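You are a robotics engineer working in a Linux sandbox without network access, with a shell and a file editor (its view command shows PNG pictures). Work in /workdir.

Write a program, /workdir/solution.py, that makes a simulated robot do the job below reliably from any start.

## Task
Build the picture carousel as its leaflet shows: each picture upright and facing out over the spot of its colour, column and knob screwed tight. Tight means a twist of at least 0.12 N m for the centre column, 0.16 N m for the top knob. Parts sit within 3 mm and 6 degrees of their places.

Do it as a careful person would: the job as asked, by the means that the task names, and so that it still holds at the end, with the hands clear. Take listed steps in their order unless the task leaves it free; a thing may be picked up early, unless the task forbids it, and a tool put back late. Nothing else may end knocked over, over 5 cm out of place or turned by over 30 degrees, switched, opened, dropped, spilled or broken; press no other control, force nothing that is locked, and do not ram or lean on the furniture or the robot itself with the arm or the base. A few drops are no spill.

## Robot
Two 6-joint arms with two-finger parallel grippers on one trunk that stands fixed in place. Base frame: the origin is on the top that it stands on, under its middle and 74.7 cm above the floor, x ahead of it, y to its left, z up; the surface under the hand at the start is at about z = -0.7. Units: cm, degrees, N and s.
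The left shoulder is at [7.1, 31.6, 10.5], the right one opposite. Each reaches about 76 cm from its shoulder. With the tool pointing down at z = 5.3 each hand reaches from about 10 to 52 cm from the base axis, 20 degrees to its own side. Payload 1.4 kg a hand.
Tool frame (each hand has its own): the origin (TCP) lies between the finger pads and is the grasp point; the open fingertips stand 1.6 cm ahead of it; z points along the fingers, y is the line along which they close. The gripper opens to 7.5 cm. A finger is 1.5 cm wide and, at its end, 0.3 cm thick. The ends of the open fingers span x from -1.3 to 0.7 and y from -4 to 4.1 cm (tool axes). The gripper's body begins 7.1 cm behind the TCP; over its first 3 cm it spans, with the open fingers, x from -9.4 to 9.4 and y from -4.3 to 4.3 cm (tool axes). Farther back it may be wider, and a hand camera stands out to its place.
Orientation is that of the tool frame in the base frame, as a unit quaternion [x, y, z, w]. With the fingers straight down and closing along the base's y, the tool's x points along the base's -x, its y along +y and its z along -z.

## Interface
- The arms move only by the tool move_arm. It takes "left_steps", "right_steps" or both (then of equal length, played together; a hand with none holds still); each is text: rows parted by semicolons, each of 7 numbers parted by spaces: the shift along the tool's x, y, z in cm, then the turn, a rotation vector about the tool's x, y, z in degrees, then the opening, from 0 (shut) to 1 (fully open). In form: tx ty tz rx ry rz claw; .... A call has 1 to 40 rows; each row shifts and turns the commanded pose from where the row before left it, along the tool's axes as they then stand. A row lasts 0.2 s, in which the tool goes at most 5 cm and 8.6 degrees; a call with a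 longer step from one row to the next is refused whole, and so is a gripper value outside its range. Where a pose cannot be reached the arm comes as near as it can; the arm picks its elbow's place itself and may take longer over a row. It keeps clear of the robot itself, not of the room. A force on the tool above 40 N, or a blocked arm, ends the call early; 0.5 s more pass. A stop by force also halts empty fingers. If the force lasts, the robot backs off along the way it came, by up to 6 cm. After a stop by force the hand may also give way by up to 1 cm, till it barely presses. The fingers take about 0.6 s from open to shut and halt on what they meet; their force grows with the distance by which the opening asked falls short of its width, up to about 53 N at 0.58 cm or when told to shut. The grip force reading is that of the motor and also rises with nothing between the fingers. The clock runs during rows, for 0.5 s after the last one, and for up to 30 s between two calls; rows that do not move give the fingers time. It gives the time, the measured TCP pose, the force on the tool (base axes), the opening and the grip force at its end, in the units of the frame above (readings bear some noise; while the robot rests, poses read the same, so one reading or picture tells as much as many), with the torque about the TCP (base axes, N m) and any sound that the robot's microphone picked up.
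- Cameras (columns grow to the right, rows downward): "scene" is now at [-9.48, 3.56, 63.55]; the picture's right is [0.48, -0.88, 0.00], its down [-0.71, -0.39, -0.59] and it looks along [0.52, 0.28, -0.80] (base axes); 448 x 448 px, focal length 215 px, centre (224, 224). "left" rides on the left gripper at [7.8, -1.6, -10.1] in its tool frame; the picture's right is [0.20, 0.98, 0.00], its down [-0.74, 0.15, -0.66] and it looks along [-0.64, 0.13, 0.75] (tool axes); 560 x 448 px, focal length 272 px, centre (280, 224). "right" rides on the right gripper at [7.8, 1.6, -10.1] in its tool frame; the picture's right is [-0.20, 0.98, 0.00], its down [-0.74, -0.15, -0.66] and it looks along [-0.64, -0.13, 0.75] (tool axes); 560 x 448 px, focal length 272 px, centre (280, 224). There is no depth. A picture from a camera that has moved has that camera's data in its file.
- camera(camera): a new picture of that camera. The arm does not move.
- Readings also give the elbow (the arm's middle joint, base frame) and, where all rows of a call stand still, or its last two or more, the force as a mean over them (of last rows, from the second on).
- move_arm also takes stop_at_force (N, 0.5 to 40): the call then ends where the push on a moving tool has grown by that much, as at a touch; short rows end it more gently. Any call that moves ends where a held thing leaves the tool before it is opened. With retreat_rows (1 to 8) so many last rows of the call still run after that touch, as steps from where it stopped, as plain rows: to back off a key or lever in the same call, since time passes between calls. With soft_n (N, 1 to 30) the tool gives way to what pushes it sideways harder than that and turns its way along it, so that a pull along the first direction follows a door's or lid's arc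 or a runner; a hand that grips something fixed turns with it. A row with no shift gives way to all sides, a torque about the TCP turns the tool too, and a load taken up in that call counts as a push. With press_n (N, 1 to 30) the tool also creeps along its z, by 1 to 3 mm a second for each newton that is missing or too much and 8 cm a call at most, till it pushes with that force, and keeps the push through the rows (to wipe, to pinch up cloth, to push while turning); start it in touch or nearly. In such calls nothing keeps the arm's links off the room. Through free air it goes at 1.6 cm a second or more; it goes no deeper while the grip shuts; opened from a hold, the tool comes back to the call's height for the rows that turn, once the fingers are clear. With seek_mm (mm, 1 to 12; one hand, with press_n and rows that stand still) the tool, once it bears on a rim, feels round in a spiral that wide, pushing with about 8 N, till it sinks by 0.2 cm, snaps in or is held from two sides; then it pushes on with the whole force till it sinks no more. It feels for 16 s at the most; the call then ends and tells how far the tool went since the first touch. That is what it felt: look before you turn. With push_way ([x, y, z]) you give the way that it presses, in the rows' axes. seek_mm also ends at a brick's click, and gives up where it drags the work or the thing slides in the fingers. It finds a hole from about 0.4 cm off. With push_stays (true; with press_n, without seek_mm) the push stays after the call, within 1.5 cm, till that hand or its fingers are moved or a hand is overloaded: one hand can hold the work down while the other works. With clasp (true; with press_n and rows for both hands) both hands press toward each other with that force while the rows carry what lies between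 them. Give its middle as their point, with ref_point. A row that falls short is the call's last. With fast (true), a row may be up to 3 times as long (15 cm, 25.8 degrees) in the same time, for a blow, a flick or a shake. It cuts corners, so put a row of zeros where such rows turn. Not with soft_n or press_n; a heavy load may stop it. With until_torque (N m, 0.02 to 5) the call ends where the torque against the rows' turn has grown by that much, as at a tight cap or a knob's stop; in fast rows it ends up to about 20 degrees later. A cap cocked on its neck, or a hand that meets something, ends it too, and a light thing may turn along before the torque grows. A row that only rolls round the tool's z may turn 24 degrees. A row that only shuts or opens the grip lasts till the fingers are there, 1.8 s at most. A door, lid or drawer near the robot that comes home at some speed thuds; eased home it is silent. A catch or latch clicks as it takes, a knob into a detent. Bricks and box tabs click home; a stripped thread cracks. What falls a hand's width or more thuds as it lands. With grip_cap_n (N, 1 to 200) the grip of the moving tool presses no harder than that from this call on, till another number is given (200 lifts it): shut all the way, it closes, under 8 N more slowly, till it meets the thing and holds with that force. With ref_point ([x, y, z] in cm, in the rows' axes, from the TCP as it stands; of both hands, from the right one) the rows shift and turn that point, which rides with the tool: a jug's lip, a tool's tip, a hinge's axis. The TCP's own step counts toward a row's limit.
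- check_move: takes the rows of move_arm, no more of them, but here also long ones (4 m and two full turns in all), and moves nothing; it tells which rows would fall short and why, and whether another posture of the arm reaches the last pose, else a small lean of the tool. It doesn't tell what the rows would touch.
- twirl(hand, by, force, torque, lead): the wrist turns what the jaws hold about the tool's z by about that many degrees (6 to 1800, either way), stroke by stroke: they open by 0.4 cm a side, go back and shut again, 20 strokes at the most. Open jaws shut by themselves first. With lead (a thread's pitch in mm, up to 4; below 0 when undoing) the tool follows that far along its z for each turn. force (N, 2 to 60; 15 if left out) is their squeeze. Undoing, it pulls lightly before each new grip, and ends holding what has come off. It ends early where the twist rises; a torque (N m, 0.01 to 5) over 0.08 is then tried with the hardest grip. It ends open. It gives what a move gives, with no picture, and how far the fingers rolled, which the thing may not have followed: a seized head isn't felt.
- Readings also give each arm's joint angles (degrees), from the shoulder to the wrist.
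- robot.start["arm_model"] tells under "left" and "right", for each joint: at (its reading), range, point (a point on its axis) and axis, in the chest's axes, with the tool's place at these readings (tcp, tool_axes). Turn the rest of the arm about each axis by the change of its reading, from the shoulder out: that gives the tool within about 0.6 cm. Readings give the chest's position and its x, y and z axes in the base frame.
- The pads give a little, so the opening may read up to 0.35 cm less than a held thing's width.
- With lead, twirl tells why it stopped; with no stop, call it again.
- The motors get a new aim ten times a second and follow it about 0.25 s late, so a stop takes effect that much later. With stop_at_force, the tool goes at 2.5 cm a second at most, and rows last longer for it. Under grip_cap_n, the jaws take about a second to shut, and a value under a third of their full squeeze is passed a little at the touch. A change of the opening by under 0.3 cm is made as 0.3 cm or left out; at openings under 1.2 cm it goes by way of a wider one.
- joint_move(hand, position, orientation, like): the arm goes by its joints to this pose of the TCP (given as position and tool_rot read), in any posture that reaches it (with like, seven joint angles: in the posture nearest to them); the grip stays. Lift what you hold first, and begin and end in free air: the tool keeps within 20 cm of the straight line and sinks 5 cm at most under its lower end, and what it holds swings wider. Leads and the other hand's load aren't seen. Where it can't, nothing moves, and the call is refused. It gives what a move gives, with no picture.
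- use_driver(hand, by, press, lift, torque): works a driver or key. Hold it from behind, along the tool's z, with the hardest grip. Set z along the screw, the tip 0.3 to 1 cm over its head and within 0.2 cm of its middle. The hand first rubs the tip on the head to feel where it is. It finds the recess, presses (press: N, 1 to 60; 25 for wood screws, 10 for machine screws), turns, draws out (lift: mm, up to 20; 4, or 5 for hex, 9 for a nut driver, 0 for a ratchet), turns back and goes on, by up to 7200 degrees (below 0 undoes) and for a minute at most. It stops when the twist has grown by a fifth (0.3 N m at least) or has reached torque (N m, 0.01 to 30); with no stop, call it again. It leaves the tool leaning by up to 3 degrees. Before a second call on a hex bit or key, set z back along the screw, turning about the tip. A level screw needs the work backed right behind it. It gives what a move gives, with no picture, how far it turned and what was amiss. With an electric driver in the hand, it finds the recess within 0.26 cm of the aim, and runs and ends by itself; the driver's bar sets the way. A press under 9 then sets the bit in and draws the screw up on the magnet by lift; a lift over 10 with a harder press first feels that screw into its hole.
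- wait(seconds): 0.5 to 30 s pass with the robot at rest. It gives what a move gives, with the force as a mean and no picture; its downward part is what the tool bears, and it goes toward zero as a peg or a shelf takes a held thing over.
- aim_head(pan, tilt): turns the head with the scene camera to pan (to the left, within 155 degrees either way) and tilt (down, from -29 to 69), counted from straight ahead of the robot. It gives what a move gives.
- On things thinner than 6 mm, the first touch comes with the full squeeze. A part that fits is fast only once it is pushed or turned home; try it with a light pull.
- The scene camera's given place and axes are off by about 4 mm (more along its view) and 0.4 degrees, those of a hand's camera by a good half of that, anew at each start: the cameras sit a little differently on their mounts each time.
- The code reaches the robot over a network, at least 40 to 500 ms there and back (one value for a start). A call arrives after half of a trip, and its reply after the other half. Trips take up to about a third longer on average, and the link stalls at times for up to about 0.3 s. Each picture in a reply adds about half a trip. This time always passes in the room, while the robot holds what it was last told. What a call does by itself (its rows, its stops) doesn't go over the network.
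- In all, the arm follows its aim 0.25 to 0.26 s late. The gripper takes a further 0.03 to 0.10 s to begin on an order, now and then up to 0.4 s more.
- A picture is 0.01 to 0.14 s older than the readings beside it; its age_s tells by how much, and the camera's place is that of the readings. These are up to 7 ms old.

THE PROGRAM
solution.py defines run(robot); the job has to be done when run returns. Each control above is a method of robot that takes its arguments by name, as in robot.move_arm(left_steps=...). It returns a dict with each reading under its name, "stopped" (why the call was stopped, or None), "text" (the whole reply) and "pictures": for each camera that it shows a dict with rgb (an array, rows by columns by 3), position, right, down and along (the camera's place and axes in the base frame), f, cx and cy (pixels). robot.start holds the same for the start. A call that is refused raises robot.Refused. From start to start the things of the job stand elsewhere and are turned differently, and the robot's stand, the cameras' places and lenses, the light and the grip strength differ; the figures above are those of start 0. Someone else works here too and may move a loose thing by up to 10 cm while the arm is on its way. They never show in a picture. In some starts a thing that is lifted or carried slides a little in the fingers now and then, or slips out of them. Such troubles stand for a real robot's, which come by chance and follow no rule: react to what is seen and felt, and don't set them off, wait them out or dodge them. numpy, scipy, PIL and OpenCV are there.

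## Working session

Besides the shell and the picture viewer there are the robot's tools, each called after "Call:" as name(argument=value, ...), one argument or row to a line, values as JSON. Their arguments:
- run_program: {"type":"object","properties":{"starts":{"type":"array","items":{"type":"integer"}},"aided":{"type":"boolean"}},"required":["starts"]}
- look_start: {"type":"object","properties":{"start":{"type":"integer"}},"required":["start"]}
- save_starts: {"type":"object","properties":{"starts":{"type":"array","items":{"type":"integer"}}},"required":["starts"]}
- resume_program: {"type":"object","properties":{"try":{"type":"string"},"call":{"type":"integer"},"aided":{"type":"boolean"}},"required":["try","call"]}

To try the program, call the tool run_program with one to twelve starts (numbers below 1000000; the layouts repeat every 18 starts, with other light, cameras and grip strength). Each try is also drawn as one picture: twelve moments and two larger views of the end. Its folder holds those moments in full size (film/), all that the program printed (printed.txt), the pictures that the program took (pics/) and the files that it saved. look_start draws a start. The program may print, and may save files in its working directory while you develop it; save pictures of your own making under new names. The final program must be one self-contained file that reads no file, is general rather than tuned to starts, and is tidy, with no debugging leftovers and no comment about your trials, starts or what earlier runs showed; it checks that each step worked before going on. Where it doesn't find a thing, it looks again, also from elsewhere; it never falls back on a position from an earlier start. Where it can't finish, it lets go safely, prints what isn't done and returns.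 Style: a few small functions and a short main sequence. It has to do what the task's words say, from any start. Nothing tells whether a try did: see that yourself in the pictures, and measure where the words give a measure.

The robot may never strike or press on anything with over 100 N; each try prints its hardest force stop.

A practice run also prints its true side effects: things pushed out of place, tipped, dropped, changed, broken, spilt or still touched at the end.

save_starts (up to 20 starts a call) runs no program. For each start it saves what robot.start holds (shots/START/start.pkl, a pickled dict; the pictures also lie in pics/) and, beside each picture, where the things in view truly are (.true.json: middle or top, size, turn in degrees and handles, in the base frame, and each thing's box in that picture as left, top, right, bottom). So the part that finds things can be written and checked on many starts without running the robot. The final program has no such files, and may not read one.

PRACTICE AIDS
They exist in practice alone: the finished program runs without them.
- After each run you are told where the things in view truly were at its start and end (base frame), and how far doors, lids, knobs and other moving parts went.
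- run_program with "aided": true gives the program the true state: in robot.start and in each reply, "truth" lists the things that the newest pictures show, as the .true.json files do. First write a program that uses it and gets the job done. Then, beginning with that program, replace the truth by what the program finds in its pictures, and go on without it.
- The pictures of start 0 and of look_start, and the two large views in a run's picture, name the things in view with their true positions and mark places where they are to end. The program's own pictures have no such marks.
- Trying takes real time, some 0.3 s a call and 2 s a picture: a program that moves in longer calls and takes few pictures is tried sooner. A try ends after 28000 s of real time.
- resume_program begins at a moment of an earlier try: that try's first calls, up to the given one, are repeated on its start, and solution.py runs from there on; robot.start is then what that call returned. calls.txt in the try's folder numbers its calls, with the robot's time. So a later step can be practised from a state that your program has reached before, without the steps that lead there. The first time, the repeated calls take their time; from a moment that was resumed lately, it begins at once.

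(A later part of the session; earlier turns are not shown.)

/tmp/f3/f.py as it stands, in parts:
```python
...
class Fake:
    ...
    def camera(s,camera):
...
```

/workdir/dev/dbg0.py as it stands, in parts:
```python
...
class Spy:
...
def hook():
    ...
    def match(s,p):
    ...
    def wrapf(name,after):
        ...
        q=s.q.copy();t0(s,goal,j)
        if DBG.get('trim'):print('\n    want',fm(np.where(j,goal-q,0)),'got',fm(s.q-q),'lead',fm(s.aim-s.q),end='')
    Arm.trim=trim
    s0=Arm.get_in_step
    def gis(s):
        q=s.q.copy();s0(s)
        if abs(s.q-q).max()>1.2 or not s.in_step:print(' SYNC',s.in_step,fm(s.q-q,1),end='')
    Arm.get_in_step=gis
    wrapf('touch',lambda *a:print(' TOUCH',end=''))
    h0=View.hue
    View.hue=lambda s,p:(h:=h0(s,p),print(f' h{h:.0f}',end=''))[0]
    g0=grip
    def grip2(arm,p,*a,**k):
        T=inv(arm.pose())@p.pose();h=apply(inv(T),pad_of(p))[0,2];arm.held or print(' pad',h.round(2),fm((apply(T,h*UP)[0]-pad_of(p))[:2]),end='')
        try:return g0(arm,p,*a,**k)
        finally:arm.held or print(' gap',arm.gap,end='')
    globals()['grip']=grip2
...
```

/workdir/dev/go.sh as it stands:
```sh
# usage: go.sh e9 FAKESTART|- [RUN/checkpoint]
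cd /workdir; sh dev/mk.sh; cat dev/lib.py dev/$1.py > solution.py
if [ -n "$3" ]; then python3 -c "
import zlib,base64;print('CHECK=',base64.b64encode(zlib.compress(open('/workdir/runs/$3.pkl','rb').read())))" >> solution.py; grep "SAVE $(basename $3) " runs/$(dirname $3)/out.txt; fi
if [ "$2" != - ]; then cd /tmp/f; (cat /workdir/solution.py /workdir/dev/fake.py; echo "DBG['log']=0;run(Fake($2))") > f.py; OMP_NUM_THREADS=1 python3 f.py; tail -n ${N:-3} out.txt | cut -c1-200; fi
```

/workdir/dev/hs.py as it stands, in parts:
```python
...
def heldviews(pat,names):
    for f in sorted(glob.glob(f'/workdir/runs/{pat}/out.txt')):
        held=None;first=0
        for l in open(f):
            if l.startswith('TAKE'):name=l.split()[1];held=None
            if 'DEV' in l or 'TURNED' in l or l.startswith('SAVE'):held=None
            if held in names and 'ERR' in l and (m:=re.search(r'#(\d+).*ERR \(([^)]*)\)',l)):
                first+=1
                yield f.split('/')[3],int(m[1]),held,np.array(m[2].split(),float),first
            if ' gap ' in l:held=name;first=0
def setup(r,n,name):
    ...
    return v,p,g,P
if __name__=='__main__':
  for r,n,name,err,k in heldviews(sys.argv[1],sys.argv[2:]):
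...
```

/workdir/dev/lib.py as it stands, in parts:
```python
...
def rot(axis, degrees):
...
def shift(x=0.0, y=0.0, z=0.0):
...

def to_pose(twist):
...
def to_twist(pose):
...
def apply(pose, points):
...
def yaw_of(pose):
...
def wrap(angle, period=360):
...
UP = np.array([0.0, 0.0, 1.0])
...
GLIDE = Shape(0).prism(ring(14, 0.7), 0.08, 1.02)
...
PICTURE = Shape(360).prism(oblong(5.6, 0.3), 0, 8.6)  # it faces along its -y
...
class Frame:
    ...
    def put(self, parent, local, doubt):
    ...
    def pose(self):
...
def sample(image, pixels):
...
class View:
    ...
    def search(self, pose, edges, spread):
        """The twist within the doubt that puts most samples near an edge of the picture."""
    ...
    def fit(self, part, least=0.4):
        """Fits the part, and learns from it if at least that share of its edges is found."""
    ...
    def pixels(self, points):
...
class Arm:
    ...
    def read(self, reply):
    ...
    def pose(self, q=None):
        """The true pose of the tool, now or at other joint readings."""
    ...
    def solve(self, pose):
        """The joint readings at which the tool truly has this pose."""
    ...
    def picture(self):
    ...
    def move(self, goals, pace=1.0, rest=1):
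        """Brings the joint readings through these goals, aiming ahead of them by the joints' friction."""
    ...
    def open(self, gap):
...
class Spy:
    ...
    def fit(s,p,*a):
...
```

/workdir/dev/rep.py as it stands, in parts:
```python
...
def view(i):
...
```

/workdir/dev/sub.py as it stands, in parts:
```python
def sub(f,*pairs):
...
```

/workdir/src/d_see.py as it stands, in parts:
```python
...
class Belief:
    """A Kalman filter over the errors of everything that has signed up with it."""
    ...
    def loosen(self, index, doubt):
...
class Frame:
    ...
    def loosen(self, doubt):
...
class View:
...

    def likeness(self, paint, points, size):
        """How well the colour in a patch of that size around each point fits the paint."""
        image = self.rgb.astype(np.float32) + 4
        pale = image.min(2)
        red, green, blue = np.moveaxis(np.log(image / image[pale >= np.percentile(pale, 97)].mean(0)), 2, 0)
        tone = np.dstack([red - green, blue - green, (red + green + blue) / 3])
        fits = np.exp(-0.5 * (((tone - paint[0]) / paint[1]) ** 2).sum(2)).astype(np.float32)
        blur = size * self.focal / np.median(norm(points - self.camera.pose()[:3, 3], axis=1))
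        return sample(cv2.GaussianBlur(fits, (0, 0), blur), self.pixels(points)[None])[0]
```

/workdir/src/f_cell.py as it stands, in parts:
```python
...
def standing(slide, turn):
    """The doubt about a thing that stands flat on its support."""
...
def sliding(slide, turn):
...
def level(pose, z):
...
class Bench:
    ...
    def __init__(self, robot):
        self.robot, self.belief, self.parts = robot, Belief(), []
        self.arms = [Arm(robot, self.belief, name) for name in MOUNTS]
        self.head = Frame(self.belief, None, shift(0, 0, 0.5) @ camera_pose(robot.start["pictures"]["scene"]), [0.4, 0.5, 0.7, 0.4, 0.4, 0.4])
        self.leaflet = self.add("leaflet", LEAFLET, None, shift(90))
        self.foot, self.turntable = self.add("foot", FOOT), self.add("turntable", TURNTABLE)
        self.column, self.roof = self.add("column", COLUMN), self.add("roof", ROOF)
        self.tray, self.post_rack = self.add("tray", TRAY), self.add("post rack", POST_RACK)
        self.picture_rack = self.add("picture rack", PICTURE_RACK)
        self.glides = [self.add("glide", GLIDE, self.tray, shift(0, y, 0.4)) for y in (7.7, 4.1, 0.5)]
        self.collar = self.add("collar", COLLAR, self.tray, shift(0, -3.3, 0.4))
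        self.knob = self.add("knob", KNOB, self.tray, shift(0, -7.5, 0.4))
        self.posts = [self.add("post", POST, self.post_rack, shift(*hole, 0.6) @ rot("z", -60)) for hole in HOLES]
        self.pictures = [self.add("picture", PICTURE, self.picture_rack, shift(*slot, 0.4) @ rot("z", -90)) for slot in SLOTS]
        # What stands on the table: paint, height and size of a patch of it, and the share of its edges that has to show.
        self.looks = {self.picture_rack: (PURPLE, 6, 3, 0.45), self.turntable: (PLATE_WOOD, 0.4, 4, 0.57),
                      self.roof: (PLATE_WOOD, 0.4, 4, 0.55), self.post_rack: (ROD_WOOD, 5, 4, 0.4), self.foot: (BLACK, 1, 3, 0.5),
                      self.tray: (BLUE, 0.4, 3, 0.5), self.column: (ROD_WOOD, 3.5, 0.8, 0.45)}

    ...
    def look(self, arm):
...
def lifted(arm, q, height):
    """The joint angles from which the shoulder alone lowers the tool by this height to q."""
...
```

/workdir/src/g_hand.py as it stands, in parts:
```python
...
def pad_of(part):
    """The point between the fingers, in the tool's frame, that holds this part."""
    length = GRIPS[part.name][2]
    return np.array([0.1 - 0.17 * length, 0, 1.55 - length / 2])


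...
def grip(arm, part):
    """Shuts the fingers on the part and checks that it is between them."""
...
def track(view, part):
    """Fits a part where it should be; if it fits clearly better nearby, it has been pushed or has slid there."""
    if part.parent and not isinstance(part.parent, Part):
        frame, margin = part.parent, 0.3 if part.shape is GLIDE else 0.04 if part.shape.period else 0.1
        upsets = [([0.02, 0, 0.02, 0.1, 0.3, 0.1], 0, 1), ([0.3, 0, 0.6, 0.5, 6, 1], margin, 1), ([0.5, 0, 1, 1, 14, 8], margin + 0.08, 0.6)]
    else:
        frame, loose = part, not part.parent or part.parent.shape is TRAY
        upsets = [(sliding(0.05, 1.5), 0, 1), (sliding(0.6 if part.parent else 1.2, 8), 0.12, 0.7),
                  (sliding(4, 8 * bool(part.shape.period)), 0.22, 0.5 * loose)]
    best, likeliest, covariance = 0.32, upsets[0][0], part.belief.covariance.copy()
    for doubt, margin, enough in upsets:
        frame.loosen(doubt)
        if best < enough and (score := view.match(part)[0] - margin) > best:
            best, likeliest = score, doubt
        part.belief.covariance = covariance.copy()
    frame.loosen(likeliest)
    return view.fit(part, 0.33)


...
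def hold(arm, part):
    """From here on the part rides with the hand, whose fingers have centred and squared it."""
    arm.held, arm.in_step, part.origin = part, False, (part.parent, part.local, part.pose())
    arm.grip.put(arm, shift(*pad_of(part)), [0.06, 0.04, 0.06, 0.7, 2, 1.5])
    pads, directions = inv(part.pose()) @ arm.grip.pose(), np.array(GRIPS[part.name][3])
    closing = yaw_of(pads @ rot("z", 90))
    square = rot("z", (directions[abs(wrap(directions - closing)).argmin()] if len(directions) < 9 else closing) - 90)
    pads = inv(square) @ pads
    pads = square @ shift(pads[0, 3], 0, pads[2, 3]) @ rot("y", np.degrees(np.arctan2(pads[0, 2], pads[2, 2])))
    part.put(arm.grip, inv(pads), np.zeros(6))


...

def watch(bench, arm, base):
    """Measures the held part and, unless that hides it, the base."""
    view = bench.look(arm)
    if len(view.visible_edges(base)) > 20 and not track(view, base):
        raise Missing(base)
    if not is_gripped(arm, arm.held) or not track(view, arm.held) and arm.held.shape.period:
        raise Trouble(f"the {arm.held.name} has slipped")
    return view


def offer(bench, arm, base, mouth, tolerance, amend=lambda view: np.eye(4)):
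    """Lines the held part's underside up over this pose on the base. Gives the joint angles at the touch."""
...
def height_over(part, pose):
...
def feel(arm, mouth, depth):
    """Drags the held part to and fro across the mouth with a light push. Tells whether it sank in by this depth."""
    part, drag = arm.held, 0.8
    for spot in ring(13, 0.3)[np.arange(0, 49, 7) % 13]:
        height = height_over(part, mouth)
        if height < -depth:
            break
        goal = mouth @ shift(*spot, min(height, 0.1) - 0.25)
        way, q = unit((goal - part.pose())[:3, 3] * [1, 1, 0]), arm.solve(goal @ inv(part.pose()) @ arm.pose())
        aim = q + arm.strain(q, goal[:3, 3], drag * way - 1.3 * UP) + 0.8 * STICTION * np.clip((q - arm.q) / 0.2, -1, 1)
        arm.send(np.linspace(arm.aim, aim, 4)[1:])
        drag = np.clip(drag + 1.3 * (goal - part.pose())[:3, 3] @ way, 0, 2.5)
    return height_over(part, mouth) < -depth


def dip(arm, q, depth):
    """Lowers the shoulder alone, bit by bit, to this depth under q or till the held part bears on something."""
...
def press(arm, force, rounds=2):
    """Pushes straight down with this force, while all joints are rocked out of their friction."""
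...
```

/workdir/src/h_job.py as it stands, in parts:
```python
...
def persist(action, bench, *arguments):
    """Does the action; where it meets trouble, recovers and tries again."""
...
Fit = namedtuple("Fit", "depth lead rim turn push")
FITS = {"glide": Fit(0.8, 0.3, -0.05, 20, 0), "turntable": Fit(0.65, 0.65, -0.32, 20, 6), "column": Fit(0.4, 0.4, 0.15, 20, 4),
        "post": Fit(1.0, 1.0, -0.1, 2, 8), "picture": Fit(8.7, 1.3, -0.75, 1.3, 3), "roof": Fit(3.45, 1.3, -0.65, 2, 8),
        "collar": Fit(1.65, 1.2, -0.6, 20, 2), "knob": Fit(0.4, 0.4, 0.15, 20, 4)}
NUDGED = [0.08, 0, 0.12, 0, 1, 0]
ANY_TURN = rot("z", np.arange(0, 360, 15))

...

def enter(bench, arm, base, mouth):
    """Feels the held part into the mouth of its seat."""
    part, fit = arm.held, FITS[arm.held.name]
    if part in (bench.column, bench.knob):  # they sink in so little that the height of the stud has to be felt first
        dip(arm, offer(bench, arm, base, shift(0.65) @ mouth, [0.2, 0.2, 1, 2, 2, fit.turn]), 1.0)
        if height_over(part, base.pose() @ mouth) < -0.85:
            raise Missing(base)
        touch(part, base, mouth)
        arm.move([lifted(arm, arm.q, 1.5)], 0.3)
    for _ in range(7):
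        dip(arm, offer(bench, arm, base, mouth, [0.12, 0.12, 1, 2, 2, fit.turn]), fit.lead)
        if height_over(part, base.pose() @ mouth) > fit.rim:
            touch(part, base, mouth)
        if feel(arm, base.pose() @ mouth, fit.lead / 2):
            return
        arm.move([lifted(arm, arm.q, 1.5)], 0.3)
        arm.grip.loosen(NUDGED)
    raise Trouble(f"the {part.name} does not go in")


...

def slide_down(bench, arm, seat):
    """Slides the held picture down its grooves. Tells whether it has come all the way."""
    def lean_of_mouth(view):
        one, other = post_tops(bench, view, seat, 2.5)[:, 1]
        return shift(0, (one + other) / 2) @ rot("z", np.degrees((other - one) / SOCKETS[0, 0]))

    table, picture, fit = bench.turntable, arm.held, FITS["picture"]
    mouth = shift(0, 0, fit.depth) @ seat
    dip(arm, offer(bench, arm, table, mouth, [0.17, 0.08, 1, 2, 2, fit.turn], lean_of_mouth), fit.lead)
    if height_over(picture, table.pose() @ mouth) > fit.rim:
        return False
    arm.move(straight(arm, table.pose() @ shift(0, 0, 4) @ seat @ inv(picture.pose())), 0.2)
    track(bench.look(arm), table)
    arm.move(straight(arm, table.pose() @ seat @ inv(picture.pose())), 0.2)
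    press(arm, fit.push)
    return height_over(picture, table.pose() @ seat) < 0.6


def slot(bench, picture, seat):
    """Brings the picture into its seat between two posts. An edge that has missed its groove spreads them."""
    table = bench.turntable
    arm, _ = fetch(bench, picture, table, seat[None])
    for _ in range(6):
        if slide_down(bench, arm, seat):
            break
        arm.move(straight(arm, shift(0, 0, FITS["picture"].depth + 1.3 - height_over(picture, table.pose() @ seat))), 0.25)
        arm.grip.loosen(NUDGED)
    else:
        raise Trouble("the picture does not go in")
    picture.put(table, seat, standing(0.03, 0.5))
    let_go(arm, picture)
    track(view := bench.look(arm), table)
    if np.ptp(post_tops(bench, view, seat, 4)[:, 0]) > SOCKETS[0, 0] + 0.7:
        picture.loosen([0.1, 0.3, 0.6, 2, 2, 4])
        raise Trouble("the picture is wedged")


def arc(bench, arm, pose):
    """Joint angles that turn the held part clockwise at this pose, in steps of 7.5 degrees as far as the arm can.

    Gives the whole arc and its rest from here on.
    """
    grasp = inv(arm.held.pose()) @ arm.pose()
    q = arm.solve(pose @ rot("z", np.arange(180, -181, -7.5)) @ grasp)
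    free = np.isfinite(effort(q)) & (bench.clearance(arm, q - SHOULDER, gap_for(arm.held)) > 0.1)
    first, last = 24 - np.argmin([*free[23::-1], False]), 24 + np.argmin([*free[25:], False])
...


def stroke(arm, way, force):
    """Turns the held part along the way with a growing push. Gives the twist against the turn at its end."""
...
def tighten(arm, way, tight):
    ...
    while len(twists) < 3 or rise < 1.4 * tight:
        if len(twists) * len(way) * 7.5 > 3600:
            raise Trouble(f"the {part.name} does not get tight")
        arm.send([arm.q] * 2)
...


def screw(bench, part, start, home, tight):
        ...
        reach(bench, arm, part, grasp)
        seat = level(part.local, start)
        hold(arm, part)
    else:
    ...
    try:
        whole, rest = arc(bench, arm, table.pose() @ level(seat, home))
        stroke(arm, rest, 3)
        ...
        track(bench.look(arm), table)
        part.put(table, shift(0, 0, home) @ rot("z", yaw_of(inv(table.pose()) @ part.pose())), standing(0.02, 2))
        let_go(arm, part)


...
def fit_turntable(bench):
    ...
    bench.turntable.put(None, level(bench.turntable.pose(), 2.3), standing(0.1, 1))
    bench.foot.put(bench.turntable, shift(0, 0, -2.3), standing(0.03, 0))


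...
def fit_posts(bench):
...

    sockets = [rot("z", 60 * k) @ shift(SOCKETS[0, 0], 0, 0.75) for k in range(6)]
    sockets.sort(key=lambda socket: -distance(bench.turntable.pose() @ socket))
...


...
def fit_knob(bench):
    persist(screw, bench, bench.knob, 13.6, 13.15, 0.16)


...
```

View /workdir/v/m.png

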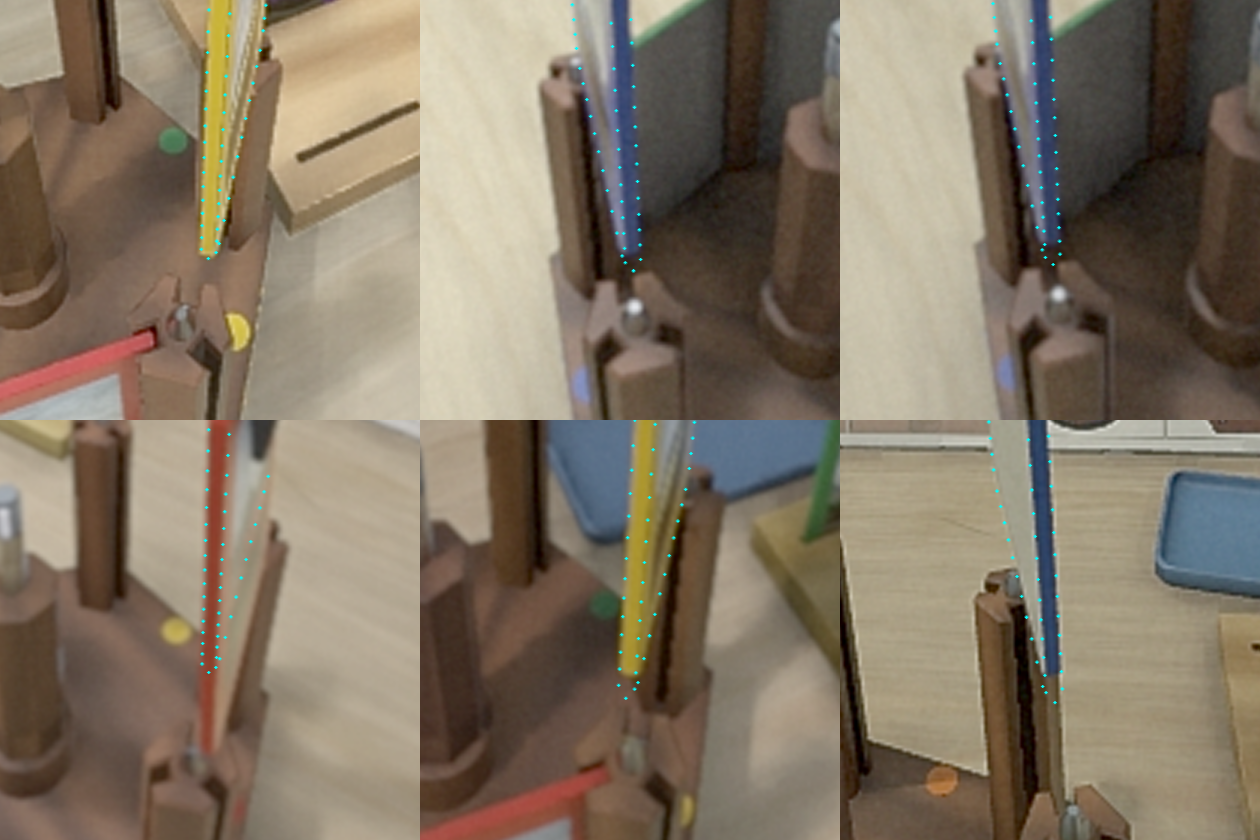

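```bash
cd /workdir/dev; cat > hs4.py <<'E'
from hs import *
def overhang(view,part):
    side=np.sign((inv(part.pose())@view.camera.pose())[0,3])
    heights=np.arange(5,-4,-0.05)
    strip=sample(view.rgb.astype(np.float32),view.pixels(apply(part.pose(),np.outer(heights,UP)+[2.8*side,0,0]))[None])[0]
    tone=np.log(strip+10)-np.log(np.median(strip[:45],0)+10)
    unlike=norm(tone-0.6*tone.mean(1,keepdims=True),axis=1)
    i=np.cumsum(np.minimum(unlike,0.3)-0.15).argmin()
    ch=norm(strip[6:]-strip[:-6],axis=1);lo=max(i-6,0);j=lo+ch[lo:i+8].argmax()+3 if lo<len(ch) else i
    return heights[i],heights[j]
def takes(pat):
    for f in sorted(glob.glob(f'/workdir/runs/{pat}/out.txt')):
        for t in open(f).read().split('TAKE picture')[1:]:
            t=re.split('TAKE|SPREAD|Trying',t)[0]
            m=re.search(r'#(\d+)[^\n]* gap ',t)
            if m:yield f.split('/')[3],int(m[1]),[int(x) for x in re.findall(r'#(\d+)[^\n]*picture \d',t[m.end():])],t
if __name__=='__main__':
  R=[]
  for r,n0,ns,t in takes('034*'):
    try:v0,p0,g0,_=setup(r,n0,'picture')
    except FileNotFoundError:continue
    rel=inv(v0.camera.pose())@p0.pose();row=[]
    for n in ns[:4]:
        try:v,p,g,P=setup(r,n,'picture')
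        except FileNotFoundError:continue
        d=to_twist(inv(inv(v.camera.pose())@p.pose())@rel)*[1,0,1,0,1,0]
        p.put(None,p.pose()@to_pose(d),[0,.1,0,.7,0,.7]);v.fit(p,.3)
        row.append(overhang(v,p))
    R.append((r[-3:],n0,np.array(row),t.count('hover')))
  last=None
  for r,n,row,h in R:
    print('\n'+r if r!=last else '',f'{n}:',' '.join(f'{x:.1f}' for x in row[:,1]),f'[{h}]',end=' |');last=r
  A=np.concatenate([x[2] for x in R]);print('\n',np.percentile(A,[5,25,50,75,95],axis=0).T)
E
python3 hs4.py
```

```text
108 121: 0.4 0.4 0.4 0.5 [1] | 134: 1.3 0.3 0.3 0.3 [4] | 154: 0.4 0.4 0.5 0.5 [2] | 171: 0.0 0.1 0.1 0.2 [1] | 184: 0.5 0.5 0.5 0.5 [1] | 198: 0.6 0.4 0.4 0.5 [4] |
109 119: 0.4 0.4 0.4 0.4 [2] | 137: 1.6 0.4 0.4 0.4 [2] | 154: 1.6 0.4 0.4 0.4 [6] | 183: 2.3 0.3 0.3 0.3 [1] | 196: 0.4 0.4 0.4 0.4 [2] | 213: 0.6 0.6 0.5 0.6 [6] |
110 127: 0.3 0.5 0.4 0.5 [1] | 141: 0.3 0.3 0.3 0.3 [1] | 154: 1.1 0.4 0.5 0.4 [1] | 167: 0.6 0.5 0.5 0.5 [1] | 181: 1.1 0.4 0.4 0.4 [1] | 194: 0.8 0.6 0.6 0.6 [2] |
111 116: 0.4 0.5 0.4 0.5 [1] | 129: 0.5 0.3 0.3 0.4 [1] | 142: 0.5 0.5 0.5 0.5 [2] | 157: 0.3 0.4 0.4 0.4 [1] | 171: 0.4 0.5 0.5 0.5 [1] | 184: 0.4 -0.4 -0.4 -0.4 [1] |
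112 123: 0.4 0.4 0.3 0.4 [1] | 137: 2.9 0.4 0.4 0.4 [2] | 153: 0.2 0.3 0.3 0.3 [1] | 166: 0.3 0.3 0.3 0.3 [1] | 179: 0.4 0.3 0.3 0.3 [1] | 192: 0.4 0.5 0.5 0.5 [1] |
113 126: 0.3 0.3 0.3 0.3 [1] | 135: 0.5 0.5 0.5 1.6 [1] | 152: 0.4 0.5 0.5 0.5 [3] | 166: 0.5 0.4 0.4 0.4 [1] | 183: 0.5 0.5 0.5 0.6 [1] | 197: 0.3 0.1 0.1 0.1 [3] |
115 125: 0.4 1.1 0.3 0.4 [1] | 139: 0.6 0.3 0.3 0.4 [1] | 152: 0.5 0.4 0.5 0.5 [3] | 172: 0.3 0.3 0.3 0.3 [1] | 187: 0.4 0.4 0.4 0.4 [1] | 201: 2.0 0.5 0.5 0.5 [1] |
118 131: 0.4 0.4 0.4 0.4 [1] | 145: 0.3 0.3 0.3 0.5 [2] | 163: 0.4 0.4 0.4 0.4 [1] | 177: 0.5 0.1 0.2 0.2 [1] | 190: 1.0 0.5 0.5 0.6 [1] | 203: 0.5 0.5 0.5 0.5 [1] |
119 140: 2.9 0.4 0.4 0.4 [0] |
122 122: 0.5 0.4 0.4 0.4 [1] | 135: 1.1 0.4 0.4 0.4 [1] | 148: 0.2 0.5 0.5 0.4 [1] | 162: 0.3 0.3 0.3 0.1 [1] | 176: 1.6 0.5 0.5 0.5 [1] | 189: 0.4 0.4 0.5 0.4 [1] |
 [[0.35 0.55 0.6  0.7  1.25]
 [0.15 0.3  0.4  0.45 1.05]]
```

```bash
cd /workdir/dev; python3 - <<'E'
from sub import sub
sub('src/d_see.py','''    def likeness(self''','''    def end_of_colour(self, points):
        """The number of the point in this row at which the colour of its first quarter ends."""
        strip = sample(self.rgb.astype(np.float32), self.pixels(points)[None])[0] + 10
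        tone = np.log(strip / np.median(strip[:len(strip) // 4], 0))
        rough = np.cumsum(np.minimum(norm(tone - 0.6 * tone.mean(1, keepdims=True), axis=1), 0.3) - 0.15).argmin()
        change = np.pad(norm(strip[6:] - strip[:-6], axis=1), 3)
        return np.argmax((1 + change) * (abs(np.arange(len(strip)) - rough - 4) < 8))

    def likeness(self''')
sub('src/g_hand.py','0.1 - 0.17 * length','0.45 - 0.33 * length',
'''    if part.parent and not isinstance(part.parent, Part):
        frame, margin''','''    held = part.parent and not isinstance(part.parent, Part)
    if held and part.shape is PICTURE:
        frame, upsets = part.parent, [([0, 0, 0, 0.1, 0, 0.1], 0, 0)]
    elif held:
        frame, margin''',
'[0.06, 0.04, 0.06, 0.7, 2, 1.5])','[0.02, 0.04, 0.02, 0.7, 0.1, 1.5] if part.shape is PICTURE else [0.06, 0.04, 0.06, 0.7, 2, 1.5])',
'''def watch(bench''','''def follow_slide(view, picture):
    """A held picture is seen edge-on, so that only the rounded end of its near edge shows whether it has slid."""
    side, heights = np.sign((inv(picture.pose()) @ view.camera.pose())[0, 3]), np.arange(5, -4, -0.05)
    slide = heights[view.end_of_colour(apply(picture.pose(), np.outer(heights, UP) + [2.8 * side, 0, 0]))] - 0.4
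    if 0.33 < abs(slide) < 3:
        picture.local = picture.local @ shift(0, 0, slide)


def watch(bench''',
'''has slipped")
''','''has slipped")
    if arm.held.shape is PICTURE:
        follow_slide(view, arm.held)
''',
'''        if height < -depth:
            break
''','''        if height < -depth or norm((mouth - part.pose())[:2, 3]) > 0.8:
            break
''')
sub('src/h_job.py','"knob": Fit(0.4, 0.4, 0.15, 20, 4)','"knob": Fit(0.1, 0.7, -0.35, 20, 0)',
'''def enter(bench, arm, base, mouth):
    """Feels the held part into the mouth of its seat."""
    part, fit = arm.held, FITS[arm.held.name]
    if part in (bench.column, bench.knob):  # they sink in so little that the height of the stud has to be felt first
''','''def is_fast(bench, arm, base):
    """Pulls lightly at the held part. Tells whether the base comes along."""
    q, seat = arm.q, inv(base.pose()) @ arm.held.pose()
    arm.move([lifted(arm, q, 0.8)], 0.2)
    view, covariance = bench.look(arm), bench.belief.covariance.copy()
    base.loosen([0.3, 0.3, 0.4, 1, 1, 2])
    measurement, bench.belief.covariance = view.match(base)[1], covariance
    fast = not measurement or height_over(arm.held, base.pose() @ to_pose(measurement[0]) @ seat) < 0.27
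    arm.move([q], 0.2)
    return fast


def catches(bench, arm, height):
    """Presses and turns the held part on its stud. Tells whether the thread has caught."""
    press(arm, 4)
    way = arc(bench, arm, height)[1]
    stroke(arm, way, 3)
    bench.turntable.loosen(sliding(0.1, 15))
    track(bench.look(arm), bench.turntable)
    if is_fast(bench, arm, bench.turntable):
        return True
    arm.move(way[::-2])
    return False


def enter(bench, arm, base, mouth):
    """Feels the held part into the mouth of its seat."""
    part, fit = arm.held, FITS[arm.held.name]
    if part is bench.column:  # it sinks in so little that the height of its stud has to be felt first
''',
'''    for _ in range(7):
        dip(arm, offer(bench, arm, base, mouth, [0.12, 0.12, 1, 2, 2, fit.turn]), fit.lead)
''','''    for attempt in range(7):
        dip(arm, offer(bench, arm, base, mouth, [0.12, 0.12, 1, 2, 2, fit.turn]), fit.lead)
        if part.shape is GLIDE and attempt == 2:  # the fingertips may be in its way; it can be taken anew from here
            return
''',
'''        if feel(arm, base.pose() @ mouth, fit.lead / 2):
            return
''','''        sunk = feel(arm, base.pose() @ mouth, fit.lead / 2)
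        if catches(bench, arm, mouth[2, 3]) if part is bench.knob else sunk:
            return
''',
'def slide_down(bench, arm, seat):','def slide_down(bench, arm, seat, aside):',
'return shift(0, (one + other) / 2)','return shift(aside, (one + other) / 2)',
'''    for _ in range(6):
        if slide_down(bench, arm, seat):''','''    for aside in (0, 0, 0, 0.35, -0.35, 0):
        if slide_down(bench, arm, seat, aside):''',
'''0.25)
        arm.grip.loosen(NUDGED)
    else:''','''0.25)
    else:''',
'''        arm.grip.loosen(NUDGED)
''','''        arm.grip.loosen([0.08, 0, 0.12, 0, 1, 0])
''','NUDGED = [0.08, 0, 0.12, 0, 1, 0]\n','',
'''def arc(bench, arm, pose):
    """Joint angles that turn the held part clockwise at this pose, in steps''','''def on_axis(part, table, height):
    """The seat at this height on the turntable's axis, turned as the part is now."""
    return shift(0, 0, height) @ rot("z", yaw_of(inv(table.pose()) @ part.pose()))


def arc(bench, arm, height):
    """Joint angles that turn the held part clockwise at this height, in steps''',
'''    grasp = inv(arm.held.pose()) @ arm.pose()
    q = arm.solve(pose''','''    pose, grasp = bench.turntable.pose() @ on_axis(arm.held, bench.turntable, height), inv(arm.held.pose()) @ arm.pose()
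    q = arm.solve(pose''',
'if len(twists) * len(way) * 7.5 > 3600:','if len(way) < 7 or len(twists) * len(way) * 7.5 > 3600:',
'''        seat = level(part.local, start)
''','',
'arc(bench, arm, table.pose() @ level(seat, home))','arc(bench, arm, home)',
'shift(0, 0, home) @ rot("z", yaw_of(inv(table.pose()) @ part.pose())), standing','on_axis(part, table, home), standing',
'bench.knob, 13.6, 13.15','bench.knob, 13.8, 13.25',
'''    bench.foot.put(bench.turntable, shift(0, 0, -2.3), standing(0.03, 0))
''','''    bench.glide_heading = yaw_of(bench.foot.pose())
    bench.foot.put(bench.turntable, shift(0, 0, -2.3), standing(0.03, 0))
''',
'''    sockets = [rot("z", 60 * k)''','''    heading = yaw_of(bench.turntable.pose())
    turn = wrap(bench.glide_heading + 30 - heading, 60)  # a push on a socket right beyond a glide could lever the plate off its pin
    if abs(turn) > 6:
        persist(turn_table, bench, heading + turn)
    sockets = [rot("z", 60 * k)''')
sub('src/f_cell.py','self.robot, self.belief, self.parts = robot, Belief(), []','self.robot, self.belief, self.parts, self.glide_heading = robot, Belief(), [], 0')
sub('dev/dbg0.py',"    wrapf('touch',","    wrapf('is_fast',lambda r,*a:print(' FAST',r,end=''))\n    fs=follow_slide\n    def fs2(v,p):\n        l=p.local;fs(v,p)\n        if l is not p.local:print(' SLID',(inv(l)@p.local)[2,3].round(2),end='')\n    globals()['follow_slide']=fs2\n    wrapf('touch',")
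E
cd ..; cat dev/fk.sh; grep -h 'z 13\.' runs/03[24]*/out.txt | grep -o 'ERR ([^)]*) z 13[^ ]*' | tail -5; sh dev/fk.sh 0 | tail -5
```

```text
# fk.sh START : kinematic dry run of solution.py
mkdir -p /tmp/f$1; cd /tmp/f$1; rm -f *; (cat /workdir/solution.py /workdir/dev/fake.py; echo "DBG['log']=0;run(Fake($1))") > f.py; OMP_NUM_THREADS=1 python3 f.py
echo "$1: $(grep -oE 'TAKE.*pitch [-0-9]*|COST ([6-9]|[0-9][0-9])\.|Try.*|[A-Za-z]*Error.*|Giving.*' out.txt | sed -E 's/ t=[0-9.]+ call=[0-9]+//; s/TAKE (...)[a-z]* (.)[a-z]* pitch /\1.\2/' | cut -c1-80| tr '\n' ' ') arcs $(grep -oE ' s [0-9]+' out.txt | uniq | tr -d '\n')"
ERR (-.18 -.15 .03) z 13.25
ERR (-.19 -.16 .01) z 13.95
ERR (-.13 -.15 .03) z 13.95
ERR (.05 -.07 .08) z 13.45
ERR (.06 -.08 .06) z 13.45
0: gli.l10 gli.l10 gli.l10 tur.l10 col.l10 pos.l10 pos.l10 pos.l10 pos.l10 pos.l10 pos.l15 col.l10 col.l10 pic.l15 col.l5 col.l5 pic.r25 pic.l15 col.l5 pic.l15 col.l5 pic.l22 col.l5 pic.l15 roo.l15 col.l15 kno.l20  arcs  s 17 s 31 s 12 s 19
```

```bash
cd /workdir; sh dev/go.sh e13 -; (sh dev/fk.sh 0 & sh dev/fk.sh 9; wait)
```

```text
0: gli.l10 gli.l10 gli.l10 tur.l10 col.l10 col.l10 pos.l10 pos.l10 pos.l10 pos.l10 pos.l10 pos.l15 col.l5 col.l5 pic.l15 col.l5 col.l5 pic.r25 pic.l15 col.l5 pic.l15 col.l5 pic.l22 col.l5 pic.l15 roo.l15 col.l15 kno.l20  arcs  s 17 s 31 s 11 s 2 s 19
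9: gli.l10 gli.l10 gli.l10 tur.l10 col.l55 col.l15 pos.l25 pos.l20 Trying again, since there is no clear way for the left arm. pos.l20 Trying again, since there is no clear way for the left arm. pos.l20 Trying again, since there is no clear way for the left arm. pos.l20 Trying again, since there is no clear way for the left arm. pos.l20 Giving up, since there is no clear way for the left arm. Not done: posts, pictur  arcs  s 11 s 19
```

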